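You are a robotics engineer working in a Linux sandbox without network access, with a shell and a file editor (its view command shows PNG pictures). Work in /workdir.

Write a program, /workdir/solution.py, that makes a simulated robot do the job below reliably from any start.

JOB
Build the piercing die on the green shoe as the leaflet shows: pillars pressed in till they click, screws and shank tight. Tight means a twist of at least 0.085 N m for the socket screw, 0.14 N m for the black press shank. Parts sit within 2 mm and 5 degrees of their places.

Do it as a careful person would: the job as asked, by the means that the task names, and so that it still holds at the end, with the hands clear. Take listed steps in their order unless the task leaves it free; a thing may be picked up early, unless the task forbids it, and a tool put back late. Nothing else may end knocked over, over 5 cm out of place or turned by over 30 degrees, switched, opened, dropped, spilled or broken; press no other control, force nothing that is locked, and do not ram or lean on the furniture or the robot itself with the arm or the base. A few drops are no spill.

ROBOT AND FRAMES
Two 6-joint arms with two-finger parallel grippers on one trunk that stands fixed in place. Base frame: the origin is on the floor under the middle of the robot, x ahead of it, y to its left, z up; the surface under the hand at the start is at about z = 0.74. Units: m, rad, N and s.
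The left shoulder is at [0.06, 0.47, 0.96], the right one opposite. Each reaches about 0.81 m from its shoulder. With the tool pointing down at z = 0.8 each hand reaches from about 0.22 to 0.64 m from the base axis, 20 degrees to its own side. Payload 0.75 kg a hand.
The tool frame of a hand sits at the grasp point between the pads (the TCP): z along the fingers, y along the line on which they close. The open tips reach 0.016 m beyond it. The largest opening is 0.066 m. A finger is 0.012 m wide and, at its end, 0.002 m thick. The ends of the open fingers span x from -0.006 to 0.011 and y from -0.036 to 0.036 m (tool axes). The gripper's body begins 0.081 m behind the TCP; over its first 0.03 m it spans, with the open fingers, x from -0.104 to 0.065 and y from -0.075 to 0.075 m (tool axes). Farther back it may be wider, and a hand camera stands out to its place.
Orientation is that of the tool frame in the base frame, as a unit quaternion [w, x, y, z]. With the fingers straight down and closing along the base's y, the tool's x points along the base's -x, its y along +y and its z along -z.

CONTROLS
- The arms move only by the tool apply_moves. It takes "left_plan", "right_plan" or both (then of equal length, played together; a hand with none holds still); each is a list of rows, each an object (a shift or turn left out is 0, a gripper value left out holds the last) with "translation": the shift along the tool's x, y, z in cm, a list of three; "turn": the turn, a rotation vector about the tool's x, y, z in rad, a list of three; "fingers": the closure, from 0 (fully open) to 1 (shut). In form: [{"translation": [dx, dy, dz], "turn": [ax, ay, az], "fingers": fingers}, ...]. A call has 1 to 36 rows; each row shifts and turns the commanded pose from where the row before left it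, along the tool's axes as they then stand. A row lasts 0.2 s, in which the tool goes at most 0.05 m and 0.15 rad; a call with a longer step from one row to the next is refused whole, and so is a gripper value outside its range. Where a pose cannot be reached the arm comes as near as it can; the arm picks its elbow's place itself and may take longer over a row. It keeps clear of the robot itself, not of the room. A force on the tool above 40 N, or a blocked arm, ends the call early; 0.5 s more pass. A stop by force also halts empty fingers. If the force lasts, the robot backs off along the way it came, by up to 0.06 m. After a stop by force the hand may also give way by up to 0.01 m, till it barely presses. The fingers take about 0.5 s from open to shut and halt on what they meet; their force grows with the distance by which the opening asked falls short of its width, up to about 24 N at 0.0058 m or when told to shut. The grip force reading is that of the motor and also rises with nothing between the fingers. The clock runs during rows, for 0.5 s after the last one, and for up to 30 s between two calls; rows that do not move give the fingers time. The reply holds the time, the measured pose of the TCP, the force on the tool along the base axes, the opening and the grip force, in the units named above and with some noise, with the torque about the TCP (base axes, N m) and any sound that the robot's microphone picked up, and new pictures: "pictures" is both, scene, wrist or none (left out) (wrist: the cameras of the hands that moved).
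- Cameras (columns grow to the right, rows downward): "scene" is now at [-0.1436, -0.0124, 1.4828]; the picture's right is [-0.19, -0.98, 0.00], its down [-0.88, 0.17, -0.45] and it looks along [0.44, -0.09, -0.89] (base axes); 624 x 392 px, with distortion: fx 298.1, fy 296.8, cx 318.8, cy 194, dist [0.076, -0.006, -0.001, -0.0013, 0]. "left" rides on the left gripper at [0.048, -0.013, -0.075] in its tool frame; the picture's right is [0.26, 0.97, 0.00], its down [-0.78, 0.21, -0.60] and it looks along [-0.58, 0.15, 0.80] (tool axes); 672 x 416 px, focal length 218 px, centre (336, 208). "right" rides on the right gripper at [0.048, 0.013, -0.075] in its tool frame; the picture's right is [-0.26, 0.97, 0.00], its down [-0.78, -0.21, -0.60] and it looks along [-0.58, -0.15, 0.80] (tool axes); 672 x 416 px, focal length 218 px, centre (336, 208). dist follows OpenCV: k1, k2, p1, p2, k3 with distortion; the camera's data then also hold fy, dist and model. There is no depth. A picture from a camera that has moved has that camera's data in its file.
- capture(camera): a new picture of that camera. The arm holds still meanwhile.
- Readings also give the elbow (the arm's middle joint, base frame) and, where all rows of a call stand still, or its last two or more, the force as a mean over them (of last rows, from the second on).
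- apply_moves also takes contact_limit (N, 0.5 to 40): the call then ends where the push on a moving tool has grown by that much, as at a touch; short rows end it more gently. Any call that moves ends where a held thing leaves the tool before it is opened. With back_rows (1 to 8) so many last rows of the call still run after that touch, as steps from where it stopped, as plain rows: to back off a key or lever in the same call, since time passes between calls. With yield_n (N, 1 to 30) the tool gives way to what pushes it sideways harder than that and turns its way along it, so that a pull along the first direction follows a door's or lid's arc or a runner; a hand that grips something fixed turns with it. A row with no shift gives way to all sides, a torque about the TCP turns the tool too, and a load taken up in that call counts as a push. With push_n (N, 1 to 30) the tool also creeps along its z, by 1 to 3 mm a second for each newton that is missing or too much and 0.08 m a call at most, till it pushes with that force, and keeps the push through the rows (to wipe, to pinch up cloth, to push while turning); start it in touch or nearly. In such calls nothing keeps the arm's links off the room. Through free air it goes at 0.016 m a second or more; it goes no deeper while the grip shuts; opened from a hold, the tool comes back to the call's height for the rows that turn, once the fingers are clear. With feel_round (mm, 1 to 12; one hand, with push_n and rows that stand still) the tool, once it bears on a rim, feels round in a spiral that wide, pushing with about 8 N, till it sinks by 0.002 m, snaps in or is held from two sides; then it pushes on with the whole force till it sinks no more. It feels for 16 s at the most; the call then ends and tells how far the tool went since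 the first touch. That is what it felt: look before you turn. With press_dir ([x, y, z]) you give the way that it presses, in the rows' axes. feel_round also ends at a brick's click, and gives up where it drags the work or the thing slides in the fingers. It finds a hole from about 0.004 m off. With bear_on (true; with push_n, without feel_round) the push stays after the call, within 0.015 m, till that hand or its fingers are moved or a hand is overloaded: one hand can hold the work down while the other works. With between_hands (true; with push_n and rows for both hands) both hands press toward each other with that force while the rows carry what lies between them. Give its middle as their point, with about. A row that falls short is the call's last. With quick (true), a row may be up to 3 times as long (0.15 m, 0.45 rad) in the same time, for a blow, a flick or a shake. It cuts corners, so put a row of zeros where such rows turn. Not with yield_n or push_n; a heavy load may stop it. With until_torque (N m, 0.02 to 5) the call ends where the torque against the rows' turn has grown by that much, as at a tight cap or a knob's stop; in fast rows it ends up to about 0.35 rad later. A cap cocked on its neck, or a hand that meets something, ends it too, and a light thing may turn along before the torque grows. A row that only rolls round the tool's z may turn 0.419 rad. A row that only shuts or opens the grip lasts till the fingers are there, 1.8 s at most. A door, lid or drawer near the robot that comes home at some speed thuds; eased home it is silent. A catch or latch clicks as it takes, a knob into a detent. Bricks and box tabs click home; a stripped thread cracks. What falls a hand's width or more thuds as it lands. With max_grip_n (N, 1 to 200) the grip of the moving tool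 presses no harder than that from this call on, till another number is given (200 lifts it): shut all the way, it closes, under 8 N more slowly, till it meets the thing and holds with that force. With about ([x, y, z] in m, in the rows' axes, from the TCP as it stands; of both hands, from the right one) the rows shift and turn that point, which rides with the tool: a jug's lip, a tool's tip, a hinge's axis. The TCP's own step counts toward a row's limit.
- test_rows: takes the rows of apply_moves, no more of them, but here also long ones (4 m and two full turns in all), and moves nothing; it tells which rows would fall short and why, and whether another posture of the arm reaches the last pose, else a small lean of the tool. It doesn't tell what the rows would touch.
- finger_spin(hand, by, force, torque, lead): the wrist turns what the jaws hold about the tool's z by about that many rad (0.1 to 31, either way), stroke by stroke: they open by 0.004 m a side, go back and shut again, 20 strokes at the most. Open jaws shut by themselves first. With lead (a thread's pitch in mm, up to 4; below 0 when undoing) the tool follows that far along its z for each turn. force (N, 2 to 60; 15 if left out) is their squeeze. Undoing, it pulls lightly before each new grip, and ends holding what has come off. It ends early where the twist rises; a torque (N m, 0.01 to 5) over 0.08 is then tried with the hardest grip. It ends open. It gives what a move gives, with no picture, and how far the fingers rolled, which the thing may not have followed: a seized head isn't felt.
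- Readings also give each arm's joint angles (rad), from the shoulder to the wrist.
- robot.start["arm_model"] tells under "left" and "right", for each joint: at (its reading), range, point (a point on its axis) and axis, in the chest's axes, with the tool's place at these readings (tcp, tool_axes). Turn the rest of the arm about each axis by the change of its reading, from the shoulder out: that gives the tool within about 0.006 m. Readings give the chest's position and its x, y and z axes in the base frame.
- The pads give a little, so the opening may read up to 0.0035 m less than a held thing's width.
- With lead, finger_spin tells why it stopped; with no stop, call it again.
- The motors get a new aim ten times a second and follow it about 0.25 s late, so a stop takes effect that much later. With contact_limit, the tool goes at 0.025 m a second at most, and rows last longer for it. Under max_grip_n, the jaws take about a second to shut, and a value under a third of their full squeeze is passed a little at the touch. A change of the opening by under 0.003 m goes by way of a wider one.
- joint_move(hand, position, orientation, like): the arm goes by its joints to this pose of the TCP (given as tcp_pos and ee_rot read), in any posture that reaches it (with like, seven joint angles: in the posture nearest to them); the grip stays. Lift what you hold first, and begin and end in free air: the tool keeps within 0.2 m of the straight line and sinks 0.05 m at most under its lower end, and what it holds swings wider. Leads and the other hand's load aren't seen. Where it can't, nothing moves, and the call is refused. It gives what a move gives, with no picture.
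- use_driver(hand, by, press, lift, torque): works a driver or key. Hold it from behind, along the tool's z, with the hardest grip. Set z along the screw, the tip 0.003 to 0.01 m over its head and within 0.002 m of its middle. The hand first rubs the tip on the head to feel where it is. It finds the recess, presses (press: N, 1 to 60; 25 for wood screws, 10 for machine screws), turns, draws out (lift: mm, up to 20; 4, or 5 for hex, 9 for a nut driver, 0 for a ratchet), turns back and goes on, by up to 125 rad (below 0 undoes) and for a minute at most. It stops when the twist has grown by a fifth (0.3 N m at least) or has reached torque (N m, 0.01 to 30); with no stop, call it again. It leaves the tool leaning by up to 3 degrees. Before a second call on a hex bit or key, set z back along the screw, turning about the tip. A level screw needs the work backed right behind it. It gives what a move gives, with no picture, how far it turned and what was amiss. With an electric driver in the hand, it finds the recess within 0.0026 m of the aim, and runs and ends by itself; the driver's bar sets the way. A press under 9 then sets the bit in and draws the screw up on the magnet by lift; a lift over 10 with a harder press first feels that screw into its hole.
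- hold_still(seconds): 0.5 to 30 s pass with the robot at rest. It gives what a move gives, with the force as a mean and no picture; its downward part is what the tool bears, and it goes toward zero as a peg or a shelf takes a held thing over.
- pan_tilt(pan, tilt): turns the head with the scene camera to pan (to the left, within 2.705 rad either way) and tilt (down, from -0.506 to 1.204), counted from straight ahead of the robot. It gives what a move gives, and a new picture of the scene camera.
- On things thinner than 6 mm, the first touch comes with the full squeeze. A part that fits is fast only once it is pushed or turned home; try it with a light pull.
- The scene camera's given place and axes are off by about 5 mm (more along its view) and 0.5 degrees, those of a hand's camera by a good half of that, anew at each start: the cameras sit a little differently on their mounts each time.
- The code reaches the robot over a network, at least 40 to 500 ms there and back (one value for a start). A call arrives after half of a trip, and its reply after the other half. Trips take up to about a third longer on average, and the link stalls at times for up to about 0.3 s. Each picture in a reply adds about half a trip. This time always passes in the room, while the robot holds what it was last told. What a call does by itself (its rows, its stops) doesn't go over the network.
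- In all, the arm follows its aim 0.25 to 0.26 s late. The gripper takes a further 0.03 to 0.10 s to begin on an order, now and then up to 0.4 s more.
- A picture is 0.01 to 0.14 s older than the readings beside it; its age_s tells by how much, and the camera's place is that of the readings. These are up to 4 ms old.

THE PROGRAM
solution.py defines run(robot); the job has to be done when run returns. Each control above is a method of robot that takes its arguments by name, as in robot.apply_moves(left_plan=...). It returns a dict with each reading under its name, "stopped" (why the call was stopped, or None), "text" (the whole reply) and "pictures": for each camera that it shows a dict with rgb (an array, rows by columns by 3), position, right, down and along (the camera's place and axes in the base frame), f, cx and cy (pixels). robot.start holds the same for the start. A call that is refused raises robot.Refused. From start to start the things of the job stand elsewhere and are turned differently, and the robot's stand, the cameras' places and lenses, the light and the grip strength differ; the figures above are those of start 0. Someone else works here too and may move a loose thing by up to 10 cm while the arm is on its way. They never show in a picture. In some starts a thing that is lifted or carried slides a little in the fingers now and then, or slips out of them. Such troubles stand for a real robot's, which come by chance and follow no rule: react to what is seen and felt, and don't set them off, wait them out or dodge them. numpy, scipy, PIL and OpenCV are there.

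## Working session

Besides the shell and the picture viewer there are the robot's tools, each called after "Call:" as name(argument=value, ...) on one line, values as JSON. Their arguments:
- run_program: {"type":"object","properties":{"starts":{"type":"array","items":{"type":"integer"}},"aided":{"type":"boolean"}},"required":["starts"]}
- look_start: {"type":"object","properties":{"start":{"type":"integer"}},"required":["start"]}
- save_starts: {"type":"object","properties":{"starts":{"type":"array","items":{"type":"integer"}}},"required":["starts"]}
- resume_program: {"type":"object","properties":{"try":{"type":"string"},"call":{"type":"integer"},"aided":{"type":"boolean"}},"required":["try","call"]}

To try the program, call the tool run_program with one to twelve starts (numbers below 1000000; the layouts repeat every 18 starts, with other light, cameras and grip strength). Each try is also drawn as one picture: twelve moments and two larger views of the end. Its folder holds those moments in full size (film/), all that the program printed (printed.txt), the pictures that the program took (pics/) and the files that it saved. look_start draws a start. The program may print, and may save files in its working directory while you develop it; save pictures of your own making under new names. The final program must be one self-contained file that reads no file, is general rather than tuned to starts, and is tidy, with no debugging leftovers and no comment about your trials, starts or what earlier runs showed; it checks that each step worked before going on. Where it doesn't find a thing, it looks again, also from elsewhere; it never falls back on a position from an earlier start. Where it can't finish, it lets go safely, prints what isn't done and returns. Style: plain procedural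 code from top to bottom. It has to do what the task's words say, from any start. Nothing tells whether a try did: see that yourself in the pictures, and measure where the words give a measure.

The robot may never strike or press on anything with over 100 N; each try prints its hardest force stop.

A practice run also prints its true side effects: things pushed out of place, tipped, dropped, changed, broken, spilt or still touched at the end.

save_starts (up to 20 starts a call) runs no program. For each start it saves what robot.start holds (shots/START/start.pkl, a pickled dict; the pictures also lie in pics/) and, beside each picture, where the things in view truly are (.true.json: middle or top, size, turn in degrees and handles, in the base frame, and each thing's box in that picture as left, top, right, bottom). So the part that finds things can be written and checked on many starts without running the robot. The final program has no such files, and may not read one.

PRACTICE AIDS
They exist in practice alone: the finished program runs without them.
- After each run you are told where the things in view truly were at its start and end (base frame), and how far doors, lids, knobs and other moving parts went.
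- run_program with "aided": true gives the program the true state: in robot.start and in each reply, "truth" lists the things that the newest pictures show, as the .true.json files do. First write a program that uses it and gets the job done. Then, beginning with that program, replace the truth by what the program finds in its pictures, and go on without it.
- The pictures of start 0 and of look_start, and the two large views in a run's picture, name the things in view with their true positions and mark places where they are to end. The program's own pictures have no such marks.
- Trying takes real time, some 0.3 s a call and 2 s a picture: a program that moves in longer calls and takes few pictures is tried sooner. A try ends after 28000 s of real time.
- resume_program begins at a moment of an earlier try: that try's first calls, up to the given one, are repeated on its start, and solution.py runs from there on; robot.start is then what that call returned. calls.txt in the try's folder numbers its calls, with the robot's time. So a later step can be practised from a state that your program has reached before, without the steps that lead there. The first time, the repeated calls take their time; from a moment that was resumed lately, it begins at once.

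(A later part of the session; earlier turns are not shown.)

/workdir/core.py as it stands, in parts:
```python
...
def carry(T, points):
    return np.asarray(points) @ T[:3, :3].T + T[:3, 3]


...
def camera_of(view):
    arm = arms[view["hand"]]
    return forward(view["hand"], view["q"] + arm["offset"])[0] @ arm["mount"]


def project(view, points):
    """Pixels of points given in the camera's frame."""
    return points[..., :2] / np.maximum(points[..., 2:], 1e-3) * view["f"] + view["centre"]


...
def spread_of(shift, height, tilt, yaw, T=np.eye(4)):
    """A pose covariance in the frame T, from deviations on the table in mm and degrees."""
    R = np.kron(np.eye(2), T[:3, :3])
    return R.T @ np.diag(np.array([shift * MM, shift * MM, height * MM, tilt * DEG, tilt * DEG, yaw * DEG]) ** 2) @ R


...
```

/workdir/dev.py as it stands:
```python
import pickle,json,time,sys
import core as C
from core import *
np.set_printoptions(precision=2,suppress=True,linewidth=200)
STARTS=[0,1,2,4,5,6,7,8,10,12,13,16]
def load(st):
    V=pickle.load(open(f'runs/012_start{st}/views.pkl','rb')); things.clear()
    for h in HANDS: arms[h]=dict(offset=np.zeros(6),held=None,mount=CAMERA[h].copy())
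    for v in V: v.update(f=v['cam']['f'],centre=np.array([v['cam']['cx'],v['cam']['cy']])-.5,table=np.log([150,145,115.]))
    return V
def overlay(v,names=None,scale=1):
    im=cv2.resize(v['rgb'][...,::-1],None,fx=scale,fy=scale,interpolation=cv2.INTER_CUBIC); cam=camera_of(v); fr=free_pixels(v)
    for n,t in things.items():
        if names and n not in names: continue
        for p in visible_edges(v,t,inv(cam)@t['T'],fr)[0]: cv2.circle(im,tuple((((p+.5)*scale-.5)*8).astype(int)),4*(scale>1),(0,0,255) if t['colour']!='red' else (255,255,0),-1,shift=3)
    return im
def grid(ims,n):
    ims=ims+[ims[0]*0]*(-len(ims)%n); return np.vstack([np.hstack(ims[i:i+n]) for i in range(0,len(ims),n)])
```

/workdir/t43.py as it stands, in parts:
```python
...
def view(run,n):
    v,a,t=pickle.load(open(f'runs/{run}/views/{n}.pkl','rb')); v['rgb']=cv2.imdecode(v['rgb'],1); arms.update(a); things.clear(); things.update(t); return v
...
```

```bash
cd /workdir && cat src/c_parts.py; cat t62.py; cat t44.py
```

```text
# ---------------------------------------------------------------- the parts

def slab(size, colour, holes=(), mass=0.0):
    """A flat thing: its size and holes (x, y, radius) in mm; the origin is under its middle."""
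    size = np.array(size) * MM
    corners = np.array([(x, y, z) for x in (-0.5, 0.5) for y in (-0.5, 0.5) for z in (0, 1)]) * size
    return dict(size=size, holes=np.reshape(holes, (-1, 3)) * MM, hull=corners, colour=colour, mass=mass)


def turned(sections, colour, mass=0.0, tip=0.0):
    """A round thing: its sections (radius, from, to) in mm above its foot; lying, its head end is tip degrees up."""
    sections = np.array(sections) * MM
    radius, length = sections[:, 0].max(), sections[:, 2].max()
    hull = [(r * np.cos(a), r * np.sin(a), z) for r, *ends in sections for z in ends for a in np.arange(8) * np.pi / 4]
    return dict(sections=sections, size=np.array([2 * radius, 2 * radius, length]), hull=np.array(hull),
                colour=colour, mass=mass, tip=tip * DEG)


def drilled(places, radius):
    return [(x, y, radius) for x, y in places]


PILLAR_HOLES = [(-83, 0), (83, 0)]
PUNCH_HOLES = [(-49.5, 0), (-16.5, 0), (16.5, 0), (49.5, 0)]
SCREW_HOLES = [(-57, 21), (57, -21)]
DOWELS = [(-57, -21), (57, 21)]
KINDS = {
    "shoe": slab((208, 96, 22), "green", drilled(PILLAR_HOLES, 8) + drilled(SCREW_HOLES, 2.9)),
    "die plate": slab((132, 56, 11), "steel", drilled(SCREW_HOLES + DOWELS, 3.2) + drilled(PUNCH_HOLES, 2.7), 0.6),
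    "stripper": slab((132, 56, 10), "dark", drilled(SCREW_HOLES + DOWELS, 3.2) + drilled(PUNCH_HOLES, 2.9), 0.55),
    "punch plate": slab((198, 42, 10), "steel", drilled(PILLAR_HOLES, 8.45) + drilled(PUNCH_HOLES, 4.45), 0.6),
    "blue plate": slab((198, 42, 10), "blue", drilled(PILLAR_HOLES, 8.4) + [(0, 0, 6)], 0.6),
    "screw": turned([(2.1, 0, 0.8), (2.75, 0.8, 28), (4.85, 28, 33.7)], "dark", 0.01, 4),
    "pillar": turned([(8, 0, 105), (12, 16.5, 20.5), (6.3, 105, 110)], "steel", 0.17, -2.6),
    "spring": turned([(12.9, 0, 46)], "red", 0.04),
    "punch": turned([(1.8, 0, 1), (2.5, 1, 21), (4, 21, 44), (6.3, 44, 54)], "steel", 0.02, 5),
    "shank": turned([(6, 0, 9.5), (12.1, 9.5, 49.5)], "dark", 0.14),
    "dowel": turned([(3, 0, 22)], "steel"),
    "rack": slab((250, 34, 40), "wood"),
    "short rest": slab((92, 160, 20), "wood"),
    "long rest": slab((148, 160, 20), "wood"),
    "block": slab((150, 36, 26), "wood", [(-55, 0, 3.3), (-15, 0, 3.3), (40, 0, 6.3)]),
    "post": slab((33, 33, 60), "wood"),
    "key": turned([(3, 0, 22), (7, 22, 34)], "dark"),
    "handle": slab((62, 25, 26), "orange"),
    "leaflet": slab((430, 20, 300), "white"),
    "base": slab((360, 1400, 150), None),
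}


def kind_of(name):
    return name.rstrip(" 1234")


def add_thing(name, T):
    things[name] = dict(KINDS[kind_of(name)], T=T)


def seat_at(x, y, z):
    return pose(np.array([x, y, z]) * MM)


def join_die(name, seat):
    """From now on this thing moves with the shoe."""
    things[name].update(seat=seat, T=things["shoe"]["T"] @ seat)


def die():
    """The shoe and all that sits on it, as one thing."""
    return dict(T=things["shoe"]["T"], members=[thing for thing in things.values() if "seat" in thing])


def on_die(T):
    """A pose given on the die, in the base frame."""
    return things["shoe"]["T"] @ T


def move_die(T):
    level = about_z(heading(T), (*T[:2, 3], TABLE))
    for thing in die()["members"]:
        thing["T"] = level @ thing["seat"]


def centre_of(thing):
    return carry(thing["T"], (0, 0, thing["size"][2] / 2))


def lying(thing, middle, yaw):
    """The pose of a round thing that lies on the table with its head toward yaw."""
    T = about_z(yaw, (*middle, 0)) @ about_y(np.pi / 2 - thing["tip"]) @ pose((0, 0, -thing["size"][2] / 2))
    return raised(T, TABLE - carry(T, thing["hull"])[:, 2].min())


def distance(thing, points):
    """About how far points are from a thing's surface; below 0 inside it."""
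    p = carry(inv(thing["T"]), points)
    if "sections" not in thing:
        return (abs(p - thing["size"] * [0, 0, 0.5]) - thing["size"] / 2).max(-1)
    out, z = np.hypot(p[..., 0], p[..., 1]), p[..., 2]
    gaps = [np.maximum(out - radius, np.maximum(low - z, z - high)) for radius, low, high in thing["sections"]]
    return np.min(gaps, 0)


# show views with overlay: t62.py RUN/N ... [names=]
import sys,pickle
from core import *
import core as C
from dev import *
def view(run,n):
    v,a,t=pickle.load(open(f'runs/{run}/views/{n}.pkl','rb')); arms.clear(); arms.update(a); things.clear(); things.update(t); v['rgb']=cv2.imdecode(v['rgb'],1); return v
if __name__=='__main__':
    ims=[]
    for a in sys.argv[2:]:
        run,n=a.split('/'); v=view(run,int(n)); ims.append(overlay(v,sys.argv[1].split(','),1)[:370])
    while len(ims)%2: ims.append(ims[0]*0)
    cv2.imwrite('v/a.png',np.vstack([np.hstack(ims[i:i+2]) for i in range(0,len(ims),2)]))
from t43 import *
ims=[]
for a in sys.argv[1:]:
    run,n=a.split('/'); v=view(run,int(n)); name=arms[v['hand']]['held']; th=things[name]; T0=th['T']
    u=project(v,carry(inv(camera_of(v))@T0,(0,0,th['size'][2]*.75))).astype(int); s=5
    crop=lambda im:im[(u[1]-35)*s:(u[1]+35)*s,(u[0]-35)*s:(u[0]+35)*s]
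    A=crop(overlay(v,['x'],s)); B=crop(overlay(v,[name],s)); C.refit_held(v); D=crop(overlay(v,[name],s)); ims.append(np.vstack([A,B,D]))
cv2.imwrite('v/a.png',np.hstack(ims))
```

```bash
cd /workdir && cat src/d_see.py
```

```text
# ---------------------------------------------------------------- seeing

CAMERA = {"left": pose((0.048, -0.013, -0.075), np.array([-31.13, -23.96, 72.4]) * DEG),
          "right": pose((0.048, 0.013, -0.075), np.array([-25.67, -33.38, 100.8]) * DEG)}
FINGER = np.array([(-5, 0, 16), (3, 8, 14), (8, 0, 16), (11, 33, -26), (8, 4, -23), (-30, 7, -53), (20, 14, -42),
                   (7, 42, -19), (6, 9, -41), (25, 31, -44), (29, 10, -70), (22, 25, -71), (-28, 31, -72)]) * MM
random = np.random.default_rng(0)


def camera_of(view):
    arm = arms[view["hand"]]
    return forward(view["hand"], view["q"] + arm["offset"])[0] @ arm["mount"]


def project(view, points):
    """Pixels of points given in the camera's frame."""
    return points[..., :2] / np.maximum(points[..., 2:], 1e-3) * view["f"] + view["centre"]


def free_pixels(view, margin=2):
    """Where the picture is not covered by the hand's own fingers."""
    free = np.ones(view["rgb"].shape[:2], np.uint8)
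    for side in (-1, 1):
        finger = (FINGER + [0, view["opening"] / 2, 0]) * [1, side, 1]
        corners = project(view, carry(inv(arms[view["hand"]]["mount"]), finger)).clip(-3000, 3000)
        for piece in (corners[:6], corners[4:]):
            cv2.fillConvexPoly(free, cv2.convexHull(piece.round().astype(np.int32)), 0)
    free[370:] = 0
    return cv2.erode(free, np.ones((2 * margin + 1,) * 2, np.uint8))


def ground_points(view, pixels, height):
    """Where the rays through pixels meet a level plane."""
    T = camera_of(view)
    rays = np.c_[(pixels - view["centre"]) / view["f"], np.ones(len(pixels))] @ T[:3, :3].T
    return T[:2, 3] + rays[:, :2] * (height - T[2, 3]) / np.minimum(rays[:, 2:], -1e-3)


def colour_map(view, colour):
    """How much each pixel has a colour (0 to 1), judged against the table in the same picture."""
    light = np.log(cv2.GaussianBlur(view["rgb"], (0, 0), 0.7).astype(np.float32) + 6)
    rows, columns = np.nonzero(free_pixels(view)[::8, ::8])
    x, y = ground_points(view, np.c_[columns, rows] * 8.0, TABLE).T
    table = light[::8, ::8][rows, columns][(x > 0.2) & (x < 0.7) & (abs(y) < 0.48)]
    table = table[(abs(table[:, 0] - table[:, 1]) < 0.25) & (table[:, 1] - table[:, 2] > 0.08)]
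    if len(table) > 50:
        view["table"] = np.median(table, axis=0)
    red, green, blue = cv2.split(light - view["table"].astype(np.float32))
    warm, cool = red - green, blue - green

    def above(value, limit, width):
        return np.clip((value - limit) / width + 0.5, 0, 1)

    if colour == "green":
        return above(-warm, 0.3, 0.2) * above(-cool, -0.42, 0.1)
    if colour == "blue":
        return above(cool, 0.55, 0.2)
    if colour == "red":
        return above(warm, 0.55, 0.2) * above(cool, -0.05, 0.15)
    if colour == "orange":
        return above(warm, 0.45, 0.2) * above(-cool, 0.2, 0.15)
    if colour == "wood":
        return above(warm, 0.13, 0.1) * above(-warm, -0.5, 0.1)
    if colour == "white":
        return above(blue, 0, 4)
    if colour == "dark":
        black = above(-green, 1.25, 0.5)      # black takes on the tint of what stands near it
        return above(-green, 0.25, 0.3) * above(cool, 0.08 - 0.2 * black, 0.1) * above(-abs(warm), -0.22, 0.1)
    if colour == "table":
        return above(-abs(cool), -0.1, 0.06) * above(-abs(warm), -0.11, 0.06)
    return above(cool, 0.11, 0.1) * above(-abs(warm), -0.17, 0.08)


def hides(thing, points, eye):
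    """Which points a thing hides from the eye; both are given in the thing's frame."""
    rays = eye - points
    rays[abs(rays) < 1e-9] = 1e-9
    start = 1.2 * MM / np.linalg.norm(rays, axis=1)
    if "sections" not in thing:
        high = thing["size"] * [0.5, 0.5, 1] - 0.05 * MM
        a, b = (np.r_[-high[:2], 0.05 * MM] - points) / rays, (high - points) / rays
        return np.maximum(np.minimum(a, b).max(1), start) < np.minimum(np.maximum(a, b).min(1), 1)
    nearest = -(points[:, :2] * rays[:, :2]).sum(1) / (rays[:, :2] ** 2).sum(1)
    hidden = np.zeros(len(points), bool)
    for radius, low, high in thing["sections"]:
        a, b = (low - points[:, 2]) / rays[:, 2], (high - points[:, 2]) / rays[:, 2]
        first, last = np.maximum(np.minimum(a, b), start), np.minimum(np.maximum(a, b), 1)
        spot = points[:, :2] + np.clip(nearest, first, last)[:, None] * rays[:, :2]
        hidden |= (first < last) & (np.hypot(*spot.T) < radius - 0.05 * MM)
    return hidden


def outline(thing, eye, spacing):
    """Points on the edges that a thing shows to the eye, with the edges' directions."""
    def line(a, b):
        length = np.linalg.norm(np.subtract(b, a))
        count = int(length / spacing) + 1
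        along = np.subtract(b, a) / length
        return a + np.outer((np.arange(count) + 0.5) * length / count, along), np.tile(along, (count, 1))

    def ring(x, y, z, radius):
        count = max(10, int(8 * radius / spacing))
        angle = np.arange(count) * 2 * np.pi / count
        c, s = np.cos(angle), np.sin(angle)
        return np.c_[x + radius * c, y + radius * s, z + 0 * c], np.c_[-s, c, 0 * c]

    members = thing.get("members", [dict(thing, seat=np.eye(4))])
    if "members" in thing:
        edges = []
        for member in members:
            points, directions = outline(member, carry(inv(member["seat"]), eye), spacing)
            edges.append((carry(member["seat"], points), directions @ member["seat"][:3, :3].T))
    elif "sections" in thing:
        edges = []
        for radius, low, high in thing["sections"]:
            edges += [ring(0, 0, z, radius) for z in (low, high)]
            spread = np.arccos(min(1, radius / (np.hypot(*eye[:2]) + 1e-9)))
            for angle in np.arctan2(eye[1], eye[0]) + np.array([-spread, spread]):
                x, y = radius * np.cos(angle), radius * np.sin(angle)
                edges.append(line((x, y, low), (x, y, high)))
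    else:
        x, y, top = thing["size"] * [0.5, 0.5, 1]
        corners = [(-x, -y), (x, -y), (x, y), (-x, y)]
        edges = [line((*corners[k - 1], z), (*corners[k], z)) for k in range(4) for z in (0, top)]
        edges += [ring(hx, hy, top, radius) for hx, hy, radius in thing["holes"]]
    points, directions = np.vstack([e[0] for e in edges]), np.vstack([e[1] for e in edges])
    for member in members:
        back = inv(member["seat"])
        shown = ~hides(member, carry(back, points), carry(back, eye))
        points, directions = points[shown], directions[shown]
    return points, directions


def visible_edges(view, thing, T, free):
    """A thing's edge pixels if it stood at T (camera frame), their normals, and how they shift with its pose."""
    eye = inv(T)[:3, 3]
    points, directions = outline(thing, eye, 3 * np.linalg.norm(eye) / view["f"])
    seen = carry(T, points)
    pixels = project(view, seen)
    keep = (seen[:, 2] > 0.02) & (pixels > 3).all(1) & (pixels < np.array(free.shape[::-1]) - 4).all(1)
    keep[keep] = free[tuple(pixels[keep, ::-1].round().astype(int).T)] > 0
    camera = camera_of(view)
    for other in things.values():
        if keep.any() and not any(other is member for member in thing.get("members", [thing])):
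            back = inv(other["T"]) @ camera
            keep[keep] = ~hides(other, carry(back, seen[keep]), back[:3, 3])
    points, directions, seen, pixels = points[keep], directions[keep], seen[keep], pixels[keep]
    shift = np.zeros((len(points), 2, 3))
    shift[:, 0, 0] = shift[:, 1, 1] = 1
    shift[:, :, 2] = -seen[:, :2] / seen[:, 2:]
    shift = (shift * view["f"] / seen[:, 2:, None]) @ T[:3, :3]
    along = np.einsum("nij,nj->ni", shift, directions)
    normals = along[:, ::-1] * [1, -1] / (np.linalg.norm(along, axis=1, keepdims=True) + 1e-9)
    return pixels, normals, np.concatenate([shift, np.cross(points[:, None], shift)], axis=2)


def gradients(view):
    smooth = cv2.GaussianBlur(np.sqrt(view["rgb"].astype(np.float32) / 255 + 0.02), (0, 0), 0.7)
    return cv2.Sobel(smooth, cv2.CV_32F, 1, 0) / 8, cv2.Sobel(smooth, cv2.CV_32F, 0, 1) / 8


def search_edges(slopes, free, pixels, normals, shift, spread):
    """The pose step, within its likely spread, that lays the most edge points on edges running their way."""
    steps = random.multivariate_normal(np.zeros(6), 1.5 * spread, 1200, method="eigh")
    flat = shift.reshape(-1, 6).T
    margin = abs(steps[:100] @ flat).max() + 8
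    low = np.maximum(pixels.min(0) - margin, 0).astype(int)
    window = np.s_[low[1]:int(pixels[:, 1].max() + margin), low[0]:int(pixels[:, 0].max() + margin)]
    gx, gy = slopes[0][window], slopes[1][window]
    xx, yy, xy = ((a * b) @ np.ones(3, np.float32) for a, b in ((gx, gx), (gy, gy), (gx, gy)))
    maps = []
    for angle in np.arange(8) * np.pi / 8:
        c, s = float(np.cos(angle)), float(np.sin(angle))
        across = c * c * xx + s * s * yy + 2 * c * s * xy
        maps.append(across / (4 * (xx + yy) - 3 * across + 0.012 ** 2) * free[window])
    facing = np.round(np.arctan2(normals[:, 1], normals[:, 0]) * 8 / np.pi).astype(int) % 8
    stiffness, sway = np.linalg.inv(spread), flat @ flat.T / len(pixels)
    for blur, scatters in ((7, (4, 2.5)), (3, (2, 1.2)), (1, (0.8, 0.5))):
        if blur > margin - 6:
            continue
        disc = cv2.getStructuringElement(cv2.MORPH_ELLIPSE, (blur, blur))
        wide = np.array([cv2.GaussianBlur(cv2.dilate(m, disc), (0, 0), 0.3 + 0.35 * blur) for m in maps])
        for scatter in scatters:
            at = np.rint(pixels - low + (steps @ flat).reshape(len(steps), -1, 2)).astype(np.int32)
            score = wide[facing, at[..., 1].clip(0, wide.shape[1] - 1), at[..., 0].clip(0, wide.shape[2] - 1)].mean(1)
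            best = steps[np.argsort(0.004 * ((steps @ stiffness) * steps).sum(1) - score)[:25]]
            near = np.linalg.inv(stiffness + 4 * sway / scatter ** 2)
            noise = random.multivariate_normal(np.zeros(6), near, 400, method="eigh")
            steps = np.vstack([best, np.repeat(best, 16, 0) + noise])
    return steps[0]


def nearest_edges(slopes, pixels, normals, reach):
    """How far along its normal each point is from an edge, and how strong that edge is."""
    offsets = np.arange(-reach, reach + 0.01, 0.5)
    profile = 0
    for aside in (-1, 0, 1):
        at = (pixels + aside * normals[:, ::-1] * [-1, 1])[:, None] + offsets[:, None] * normals[:, None]
        for axis in (0, 1):
            slope = cv2.remap(slopes[axis], at.astype(np.float32), None, cv2.INTER_CUBIC)
            profile = profile + slope * normals[:, None, axis:axis + 1]
    profile = np.linalg.norm(profile, axis=2) / 3
    middle, nearness = profile[:, 1:-1], np.exp(-1.4 * (offsets[1:-1] / reach) ** 2)
    peaks = (middle >= profile[:, :-2]) * (middle > profile[:, 2:]) * np.sqrt(middle) * nearness
    index, rows = peaks.argmax(1) + 1, np.arange(len(pixels))
    before, peak, after = (profile[rows, index + k] for k in (-1, 0, 1))
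    fine = np.clip(0.25 * (before - after) / np.minimum(before - 2 * peak + after, -1e-9), -0.5, 0.5)
    return offsets[index] + fine, peak * (peaks.max(1) > 0)


def fit(view, thing, spread, guess=None):
    """Lay a thing's edges on a picture. spread is the covariance of its pose, in its own frame.

    Returns its pose, the share of its edges that were found, their number and the information gained."""
    camera, free = camera_of(view), free_pixels(view)
    guess = thing["T"] if guess is None else guess
    start, step = inv(camera) @ guess, np.zeros(6)
    nothing = dict(T=guess, score=0.0, count=0)
    pixels, normals, shift = visible_edges(view, thing, start, free)
    if len(pixels) < 12:
        return nothing
    slopes, stiffness = gradients(view), np.linalg.inv(spread)
    if np.einsum("nij,jk,nik->n", shift, spread, shift).mean() > 1.2 ** 2:
        thin = slice(None, None, len(pixels) // 200 + 1)
        step = search_edges(slopes, free, pixels[thin], normals[thin], shift[thin], spread)
    for reach, scale in ((4, 1.5), (3, 1.0), (2.5, 0.6), (2.5, 0.5)):
        pixels, normals, shift = visible_edges(view, thing, start @ nudge(step), free)
        if len(pixels) < 12:
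            return nothing
        offsets, strength = nearest_edges(slopes, pixels, normals, reach)
        A, change = np.einsum("ni,nij->nj", normals, shift), np.zeros(6)
        for _ in range(4):
            weight = strength ** 2 / (strength ** 2 + 0.012 ** 2) / (1 + ((offsets - A @ change) / scale) ** 2) ** 2
            information = A.T @ (weight[:, None] * A)
            change = np.linalg.solve(information + stiffness, A.T @ (weight * offsets) - stiffness @ step)
        step = twist(nudge(step) @ nudge(change))
    found = strength ** 2 / (strength ** 2 + 0.008 ** 2) / (1 + (offsets - A @ change) ** 4)
    return dict(T=guess @ nudge(step), score=found.mean(), count=len(pixels), information=information)


def spread_of(shift, height, tilt, yaw, T=np.eye(4)):
    """A pose covariance in the frame T, from deviations on the table in mm and degrees."""
    R = np.kron(np.eye(2), T[:3, :3])
    return R.T @ np.diag(np.array([shift * MM, shift * MM, height * MM, tilt * DEG, tilt * DEG, yaw * DEG]) ** 2) @ R


def locate(views, thing, T, spread, count=3):
    """Fit a thing in the views that show most of it. Returns its pose and the share of its edges found."""
    shown = [len(visible_edges(view, thing, inv(camera_of(view)) @ T, free_pixels(view))[0]) for view in views]
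    scores = []
    for index in np.argsort(shown)[::-1][:count]:
        result = fit(views[index], thing, spread, T)
        if result["count"]:
            scores.append(result["score"])
        if result["score"] > 0.45:
            T = result["T"]
            spread = np.linalg.inv(np.linalg.inv(spread) + 0.3 * result["information"]) + spread_of(0.5, 0.3, 0.1, 0.1)
    return T, np.mean(scores) if scores else 0.0
```

```bash
cd /workdir && ls runs/045_start177/views | sort -n | tail -22 | tr '\n' ' '; python t44.py 045_start177/630 045_start177/636 045_start177/644 045_start177/650 045_start177/702 2>&1 | tail
```

```text
669.pkl 670.pkl 671.pkl 674.pkl 675.pkl 676.pkl 677.pkl 678.pkl 679.pkl 680.pkl 681.pkl 682.pkl 683.pkl 684.pkl 685.pkl 690.pkl 698.pkl 702.pkl 707.pkl 711.pkl 714.pkl 719.pkl 
```

View /workdir/v/a.png

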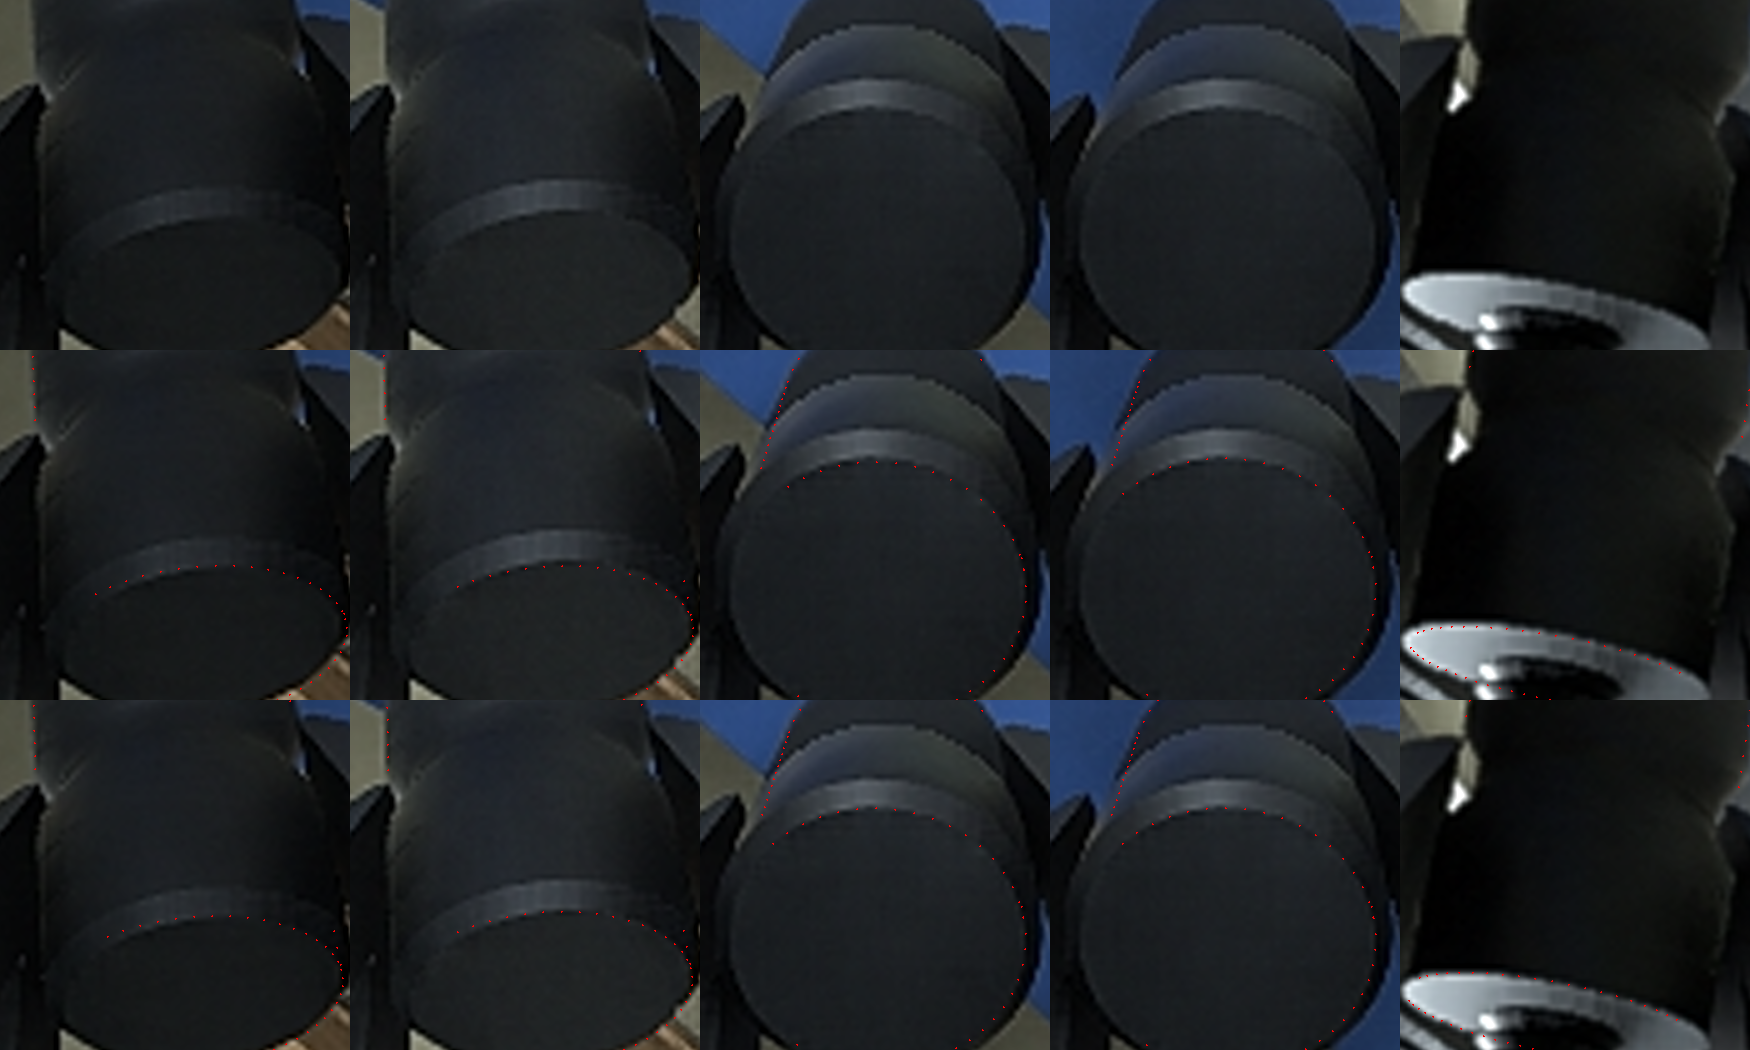

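```bash
cd /workdir && cat t43.py; cat dev.py | head -60; cat harness.py
```

```text
"""refit_held on logged views"""
import glob,re,sys,os
from dev import *
np.set_printoptions(precision=1,suppress=True,linewidth=200)
def view(run,n):
    v,a,t=pickle.load(open(f'runs/{run}/views/{n}.pkl','rb')); v['rgb']=cv2.imdecode(v['rgb'],1); arms.update(a); things.clear(); things.update(t); return v
def cases(kinds,pat='03[1-9]'):
  for f in sorted(glob.glob(f'runs/{pat}_start*/out.txt')):
    run=f.split('/')[1]; base=None; cnt=9
    for l in open(f):
        m=re.search(r'fit (\w+ ?\w*) s[\d.]+ n\d+ \[.*?\] true-belief \[(.*?)\]',l)
        if m and not m.group(1).startswith('die s'): base=np.array(m.group(2).split(),float)
        if 'pick_up' in l: cnt=0
        m=re.search(r'^\s*(\d+).*held ([a-z]+(?: plate)?)(?: \d)? ([\d. ]+)\[(.*?)\] true-belief \[(.*?)\]',l)
        if m and (cnt:=cnt+1)==1 and m.group(2) in kinds and os.path.exists(f'runs/{run}/views/{m.group(1)}.pkl'):
            ch=np.array(m.group(4).split(),float); tb=np.array(m.group(5).split(),float)
            yield run,int(m.group(1)),ch,tb,base
if __name__=='__main__':
  E=[]
  for run,n,ch,tb,base in cases(sys.argv[1:]):
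    v=view(run,n); th=things[arms[v['hand']]['held']]; T0=th['T']; c0=centre_of(th); sc=[]; f=C.fit
    T1=T0.copy(); T1[:3,:3]=T0[:3,:3]@cv2.Rodrigues(ch[3:]*DEG)[0]; T1[:3,3]+=ch[:3]*1e-3
    truth=centre_of(dict(th,T=T1))+(tb-base)*1e-3
    def ff(*a): r=f(*a); sc.append('%.2f/%d'%(r['score'],r['count'])); return r
    C.fit=ff; C.refit_held(v); C.fit=f
    e=(centre_of(th)-truth)*1e3; E.append(np.linalg.norm(e)); real=(truth-c0)*1e3
    if E[-1]>3 or np.linalg.norm(real)>3: print(run,n,arms[v['hand']]['held'],*sc,'real',real,'left',e)
  print(len(E),np.percentile(E,[50,90,95,99]))
import pickle,json,time,sys
import core as C
from core import *
np.set_printoptions(precision=2,suppress=True,linewidth=200)
STARTS=[0,1,2,4,5,6,7,8,10,12,13,16]
def load(st):
    V=pickle.load(open(f'runs/012_start{st}/views.pkl','rb')); things.clear()
    for h in HANDS: arms[h]=dict(offset=np.zeros(6),held=None,mount=CAMERA[h].copy())
    for v in V: v.update(f=v['cam']['f'],centre=np.array([v['cam']['cx'],v['cam']['cy']])-.5,table=np.log([150,145,115.]))
    return V
def overlay(v,names=None,scale=1):
    im=cv2.resize(v['rgb'][...,::-1],None,fx=scale,fy=scale,interpolation=cv2.INTER_CUBIC); cam=camera_of(v); fr=free_pixels(v)
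    for n,t in things.items():
        if names and n not in names: continue
        for p in visible_edges(v,t,inv(cam)@t['T'],fr)[0]: cv2.circle(im,tuple((((p+.5)*scale-.5)*8).astype(int)),4*(scale>1),(0,0,255) if t['colour']!='red' else (255,255,0),-1,shift=3)
    return im
def grid(ims,n):
    ims=ims+[ims[0]*0]*(-len(ims)%n); return np.vstack([np.hstack(ims[i:i+n]) for i in range(0,len(ims),n)])
"""development harness: logs, states for resuming, comparison with the truth"""
import sys,pickle,time,os,json,traceback,functools
import core as C
from core import *
np.set_printoptions(precision=1,suppress=True,linewidth=220)
S=dict(n=0,t=0,depth=0,truth=None,last=None)
TRUE={'shoe':'shoe','die plate':'die plate','stripper':'stripper','punch plate':'punch plate','blue plate':'pressure plate','screw':'screw','pillar':'pillar','spring':'spring','punch':'piercing punch','shank':'shank'}
def P(*a): print('%4d %4.0f'%(S['n'],S['t']),' '*S['depth'],*a)
class Wrap:
    def __init__(s,r): s.r=r; s.start=r.start; s.Refused=r.Refused; s.log=open('calls.pkl','wb')
    def __getattr__(s,k):
        f=getattr(s.r,k)
        def g(**kw):
            try: r=f(**kw)
            except s.Refused as e: P('REFUSED',k,e); raise
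            S['n']+=1; S['t']=r['time_s']; S['last']=r
            if r.get('pictures') and 'truth' in r: S['truth']=r['truth']
            pickle.dump((S['n'],k,kw,{a:b for a,b in r.items() if a not in('pictures','text')}),s.log); s.log.flush()
            extra=[l for l in r['text'].split('\n') if 'out of reach' not in l and not l.startswith(('left','right','time_s','chest','head pan','stops so far','stopped in','truth')) and l.strip() and 'picture' not in l[:12]]
            extra+=[l for l in r['text'].split('\n') if 'out of reach' in l]
            if r['time_s']-S.get('t_step',r['time_s'])>S.get('cap',420) or r['time_s']>3600: raise SystemExit('step too long')
            if extra or r.get('stopped'): P('#',k,str(r.get('stopped'))[:110],str(extra)[:160])
            return r
        return g
def six(d): return np.r_[d[:3]*1e3,d[3:]/DEG]
def short(a):
    if isinstance(a,np.ndarray) and a.shape==(4,4): return str(np.round(a[:3,3]*1e3,1))
    if isinstance(a,dict) and 'grasp' in a:
        if a['cost']==np.inf: return 'NONE'
        return '%s %s c%.1f lean %.0f%s'%(a['name'],a['hand'],a['cost'],np.arctan2(a['grasp'][0,2],-a['grasp'][2,2])/DEG,'' if a.get('seated') else ' spare')
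    if isinstance(a,(dict,list)): return ''
    if isinstance(a,(float,np.floating)): return '%.1f'%(a*1e3)
    return str(a)[:40]
def true_of(name):
    k=TRUE.get(kind_of(name)); c=centre_of(things[name])
    L=[x for x in (S['truth'] or []) if k and k in x['name']]
    if not L: return ''
    x=min(L,key=lambda x:np.linalg.norm(np.array(x['centre'])-c))
    return 'true-belief %s z%s tilt %s yaw %s'%((np.array(x['centre'])-c)*1e3,x.get('foot_top_z'),x.get('tilt_deg',x.get('tilt')),x.get('turn_deg',x.get('yaw')))
def trace(name,post=None,pre=True):
    f=getattr(C,name)
    @functools.wraps(f)
    def g(*a,**k):
        if pre: P(name,*[short(x) for x in a]); S['depth']+=1
        try: r=f(*a,**k)
        finally: S['depth']-=bool(pre)
        if post:
            o=post(r,*a,**k)
            if o: P(' =',name,o)
        return r
    setattr(C,name,g)
def name_of(thing): return next((n for n,t in things.items() if t is thing),'die')
def foot(hand):
    n=arms[hand]['held']; T=things[n]['T'] if n else tool_now(hand)@pose((0,0,.016))
    L=inv(things['shoe']['T'])@T; r=S['last']
    return '%s tilt %.1f F%s tz%.2f o%.1f'%(L[:3,3]*1e3,np.arccos(abs(T[2,2]))/DEG,np.round(r[hand+'_ft_force']),r[hand+'_wrist_torque'][2],r[hand+'_opening']*1e3)
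def save(tag,**more):
    pickle.dump((arms,things,table_top,S['n'],more),open(f'state_{S["n"]}.pkl','wb')); P('== STATE',tag); S['t_step']=S['t'] or 1e9
def install():
    of=C.refit
    def refit(view,thing,spread):
        T0=thing['T']; r=fit(view,thing,spread); n=name_of(thing)
        ok=of(view,thing,spread) if False else r['score']>0.48
        if ok: thing['T']=r['T']
        d=twist(inv(T0)@r['T']); d[:3]=(r['T']-T0)[:3,3]
        P('fit',n,'s%.2f n%d'%(r['score'],r['count']),six(d),true_of(n if n!='die' else 'shoe'))
        return ok
    C.refit=refit
    oh=C.refit_held
    def refit_held(view):
        n=arms[view['hand']]['held']; T0=things[n]['T']; sc=[]; f=C.fit
        def ff(*a): r=f(*a); sc.append('%.2f'%r['score']); return r
        C.fit=ff; r=oh(view); C.fit=f; d=twist(inv(T0)@things[n]['T']); d[:3]=(things[n]['T']-T0)[:3,3]
        P('held',n,*sc,six(d),true_of(n)); return r
    C.refit_held=refit_held
    ord_=C.refit_die
    def refit_die(view,*a):
        T0=things['shoe']['T']; sc=[]; f=C.fit
        def ff(*a): r=f(*a); sc.append('s%.2f n%d'%(r['score'],r['count'])); return r
        C.fit=ff; r=ord_(view,*a); C.fit=f; d=twist(inv(T0)@things['shoe']['T']); d[:3]=(things['shoe']['T']-T0)[:3,3]
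        P('fit die',*sc,six(d)[[0,1,5]],true_of('shoe')[:30]); return r
    C.refit_die=refit_die
    ot=C.tighten
    def tighten(hand,*a):
        f=C.follow
        def ff(*b,**k): r=f(*b,**k); P('roll %.2f '%rolled(hand)+foot(hand)); return r
        C.follow=ff
        try: return ot(hand,*a)
        finally: C.follow=f
    C.tighten=tighten
    olf=C.look_for
    def look_for(name,places,again):
        pickle.dump((name,places,arms,things,table_top,S['n']),open(f'lost_{S["n"]}.pkl','wb')); S['t_step']=S['t']
        if again>1: raise SystemExit('lost for good')
        olf(name,places,again); P('found',name,np.round(centre_of(things[name])*1e3),'tilt %.0f'%(np.arccos(things[name]['T'][2,2])/DEG),true_of(name))
    C.look_for=look_for
    oho=C.hover_over
    def hover_over(hand,T):
        name=arms[hand]['held']
        if (S.get('drop_from',99)<=S.get('k',-1) or name in S.get('drop_names',())) and name not in S.setdefault('dropped',[]):
            S['dropped'].append(name); hover=raised(T,entry_at(name,T)+.02)@inv(arms[hand]['grip']); path=route(hand,hover)[0]
            share=np.random.default_rng(S['n']).uniform(.2,1); P('DROP',name,'%.2f'%share)
            follow({hand:path[:max(1,int(share*len(path)))]}); stay(hand,fingers=min(OPEN,arms[hand]['opening']+.012)); stay(hand,fingers=0)
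        return oho(hand,T)
    C.hover_over=hover_over
    ov=C.view_in
    def view_in(reply,hand):
        v=S['view']=ov(reply,hand); pickle.dump((dict(v,rgb=cv2.imencode('.png',v['rgb'])[1]),arms,things),open(f'views/{S["n"]}.pkl','wb')); return v
    C.view_in=view_in; os.makedirs('views',exist_ok=True)
    for n in 'pick_up set_down draw_out look_for survey slide_die push_back draw_near bring let_go'.split(): trace(n)
    trace('close_views',lambda r,*a:'%s %d views'%(np.round(a[0]*1e3),len(r))); trace('side_view',None); trace('seen_on_die',lambda r,*a:'' if r else 'NOT SEEN',False)
    trace('likeliest',lambda r,n,f:'%s %s'%(n,sorted([round(s,2) for _,s in f])[::-1][:4]),False)
    trace('feed',lambda r,*a:'%.1f'%(r*1e3)); trace('press_home',lambda r,*a:str(r)); trace('screw_down'); trace('tighten',lambda r,*a:str(bool(r)))
    trace('settle',lambda r,*a:'%.1f'%(r*1e3) if r>.0015 else '',False)
    trace('off_seat',lambda r,*a:'%.1f'%(r*1e3) if r<1 else '',False)
    for n in ('stir','dip','trim','centre_on'): trace(n,lambda r,hand,*a,**k:' '.join(short(x) for x in a if isinstance(x,float))+' '+foot(hand),False)
    oroll=C.roll
    def roll(hand,angle,**k):
        if S.get('spy') and k.get('fingers'): k['pictures']='wrist'
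        r=oroll(hand,angle,**k)
        P('roll %.2f '%rolled(hand)+foot(hand),[(x['foot_top_z'][0],x['yaw']) for x in r.get('truth',[]) if 'shank' in x['name']] if 'pictures' in k else ''); return r
    C.roll=roll
    trace('move',lambda r,hand,*a,**k:foot(hand) if k.get('touching') and arms[hand]['held'] else '',False)
    def sunk_log(r,hand,S_):
        v=S['view']; T=things[arms[hand]['held']]['T']; f=fit(v,die(),spread_of(1,2,.25,.3))
        return '%s h %.1f die %.1f s%.2f tilt %.1f'%(r,(T[2,3]-S_[2,3])*1e3,(f['T'][2,3]-TABLE)*1e3,f['score'],np.arccos(min(1,T[2,2]))/DEG)
    trace('seen_sunk',sunk_log,False)
    trace('holds',lambda r,hand,n:'' if r else 'NO %.1f'%(arms[hand]['opening']*1e3),False)
    od=C.do_step
    def do_step(*step):
        k=[i for i,s in enumerate(STEPS) if s[:2]==step[:2]][0]; save(f'step {k} {step[0]}',step=k,home=S['home']); S['spy']=False; S['k']=k; od(*step)
    C.do_step=do_step
    on=C.draw_near
    def draw_near():
        S['home']=things['shoe']['T']; save('mapped',step=-1,home=S['home'])
        for n in things: P(n,np.round(centre_of(things[n])*1e3),'' if things[n]['T'][2,2]>.9 else 'NOT UPRIGHT') if kind_of(n) in('screw','spring','shank','shoe','rack','block','leaflet') else 0
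        on()
    C.draw_near=draw_near
    ol=C.let_go
    def let_go(): save('end',step=len(STEPS),home=S.get('home')); ol()
    C.let_go=let_go
def layout(robot):
    def same(k):
        j=json.load(open(f'/workdir/shots/{k}/pics/000_scene.true.json')); L=j if isinstance(j,list) else j['things']
        return sum(np.linalg.norm(np.subtract(x['centre'],y['centre']))<.004 for x in L for y in robot.start['truth'])
    return max(range(18),key=same)
def go(robot,resume=None,until=None,ending=True,drops={},names=()):
    S['drop_names']=names
    sys.stdout=open('out.txt','w',buffering=1); install(); w=Wrap(robot)
    if drops: S['drop_from']=drops.get(layout(robot),99); P('layout',layout(robot),'drops from',S['drop_from'])
    try:
        if resume:
            a,t,tt,n,more=pickle.load(open('/workdir/runs/%s/state_%d.pkl'%resume,'rb')); S['n']=n; S['home']=more['home']
            for k in t: t[k].update(KINDS[kind_of(k)])
            for k in t:
                for kind,seat,_ in STEPS:
                    if 'seat' in t[k] and kind==kind_of(k) and np.allclose(t[k]['seat'][:2,3],np.array(seat[:2])*MM): t[k]['seat']=seat_at(*seat)
            link['robot']=w; arms.update(a); things.update(t); table_top.update(tt)
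            try:
                if more['step']<0: C.draw_near()
                for step in STEPS[max(more['step'],0):until]: C.do_step(*step)
            except Trouble as e: P('TROUBLE',e)
            if until is not None and until<len(STEPS): save('until',step=until,home=S['home'])
            elif ending: C.let_go(); C.push_back(S['home']); C.park()
        else: C.run(w)
    except BaseException: traceback.print_exc(file=sys.stdout)
    P('END cpu %.0f'%time.process_time())
```

```bash
cd /workdir && cat > t70.py <<'EOF'
from t43 import *
ims=[]
L=[]
for f in sorted(glob.glob('runs/04[45]_start*/out.txt')):
    run=f.split('/')[1]; prev=''
    for l in open(f):
        m=re.search(r'^\s*(\d+).*fit shank s([\d.]+)',l)
        if m and 'pick_up' in prev and float(m.group(2))>.6: L.append((run,int(m.group(1)),prev.split()[-1]))
        prev=l
print(L)
out=[]
for run,n,lean in L:
    v=view(run,n); th=things['shank']; r=fit(v,th,spread_of(3,.7,.3,2,th['T'])); T=r['T']
    eye=(inv(T)@camera_of(v))[:3,3]; el=np.arctan2(eye[2]-.03,np.hypot(*eye[:2]))/DEG
    out.append((el,run,n,np.linalg.norm(eye)))
out.sort(); print([(round(e),r,n,round(d,3)) for e,r,n,d in out])
for el,run,n,_ in out[:4]+out[-2:]:
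    v=view(run,n); th=things['shank']; th['T']=fit(v,th,spread_of(3,.7,.3,2,th['T']))['T']
    u=project(v,carry(inv(camera_of(v))@th['T'],(0,0,.03))).astype(int); s=5
    im=overlay(v,['shank'],s); im=np.pad(im,((300,300),(300,300),(0,0)))
    ims.append(im[300+(u[1]-55)*s:300+(u[1]+55)*s,300+(u[0]-55)*s:300+(u[0]+55)*s])
cv2.imwrite('v/a.png',(255*(grid(ims,3)/255)**.6).astype(np.uint8))
EOF
python t70.py | tail -1
```

```text
[(-43, '045_start174', 622, np.float64(0.122)), (-40, '045_start181', 754, np.float64(0.113)), (33, '045_start177', 690, np.float64(0.163)), (41, '044_start157', 787, np.float64(0.17)), (42, '045_start157', 670, np.float64(0.169)), (42, '044_start157', 730, np.float64(0.171)), (43, '045_start175', 705, np.float64(0.164)), (51, '045_start180', 786, np.float64(0.176)), (52, '045_start170', 665, np.float64(0.169)), (52, '045_start177', 623, np.float64(0.171)), (52, '044_start152', 769, np.float64(0.171)), (53, '044_start169', 627, np.float64(0.178)), (58, '044_start165', 691, np.float64(0.175)), (61, '044_start153', 871, np.float64(0.171)), (61, '044_start164', 679, np.float64(0.175)), (61, '045_start171', 859, np.float64(0.173)), (64, '044_start166', 631, np.float64(0.181)), (64, '044_start172', 734, np.float64(0.178)), (67, '045_start181', 674, np.float64(0.175)), (67, '044_start160', 726, np.float64(0.176)), (69, '045_start173', 688, np.float64(0.18)), (70, '045_start181', 776, np.float64(0.17)), (71, '045_start174', 643, np.float64(0.181)), (71, '045_start176', 705, np.float64(0.172)), (80, '044_start168', 657, np.float64(0.183)), (84, '045_start173', 607, np.float64(0.182)), (84, '044_start173', 578, np.float64(0.181)), (87, '044_start167', 707, np.float64(0.179))]
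```

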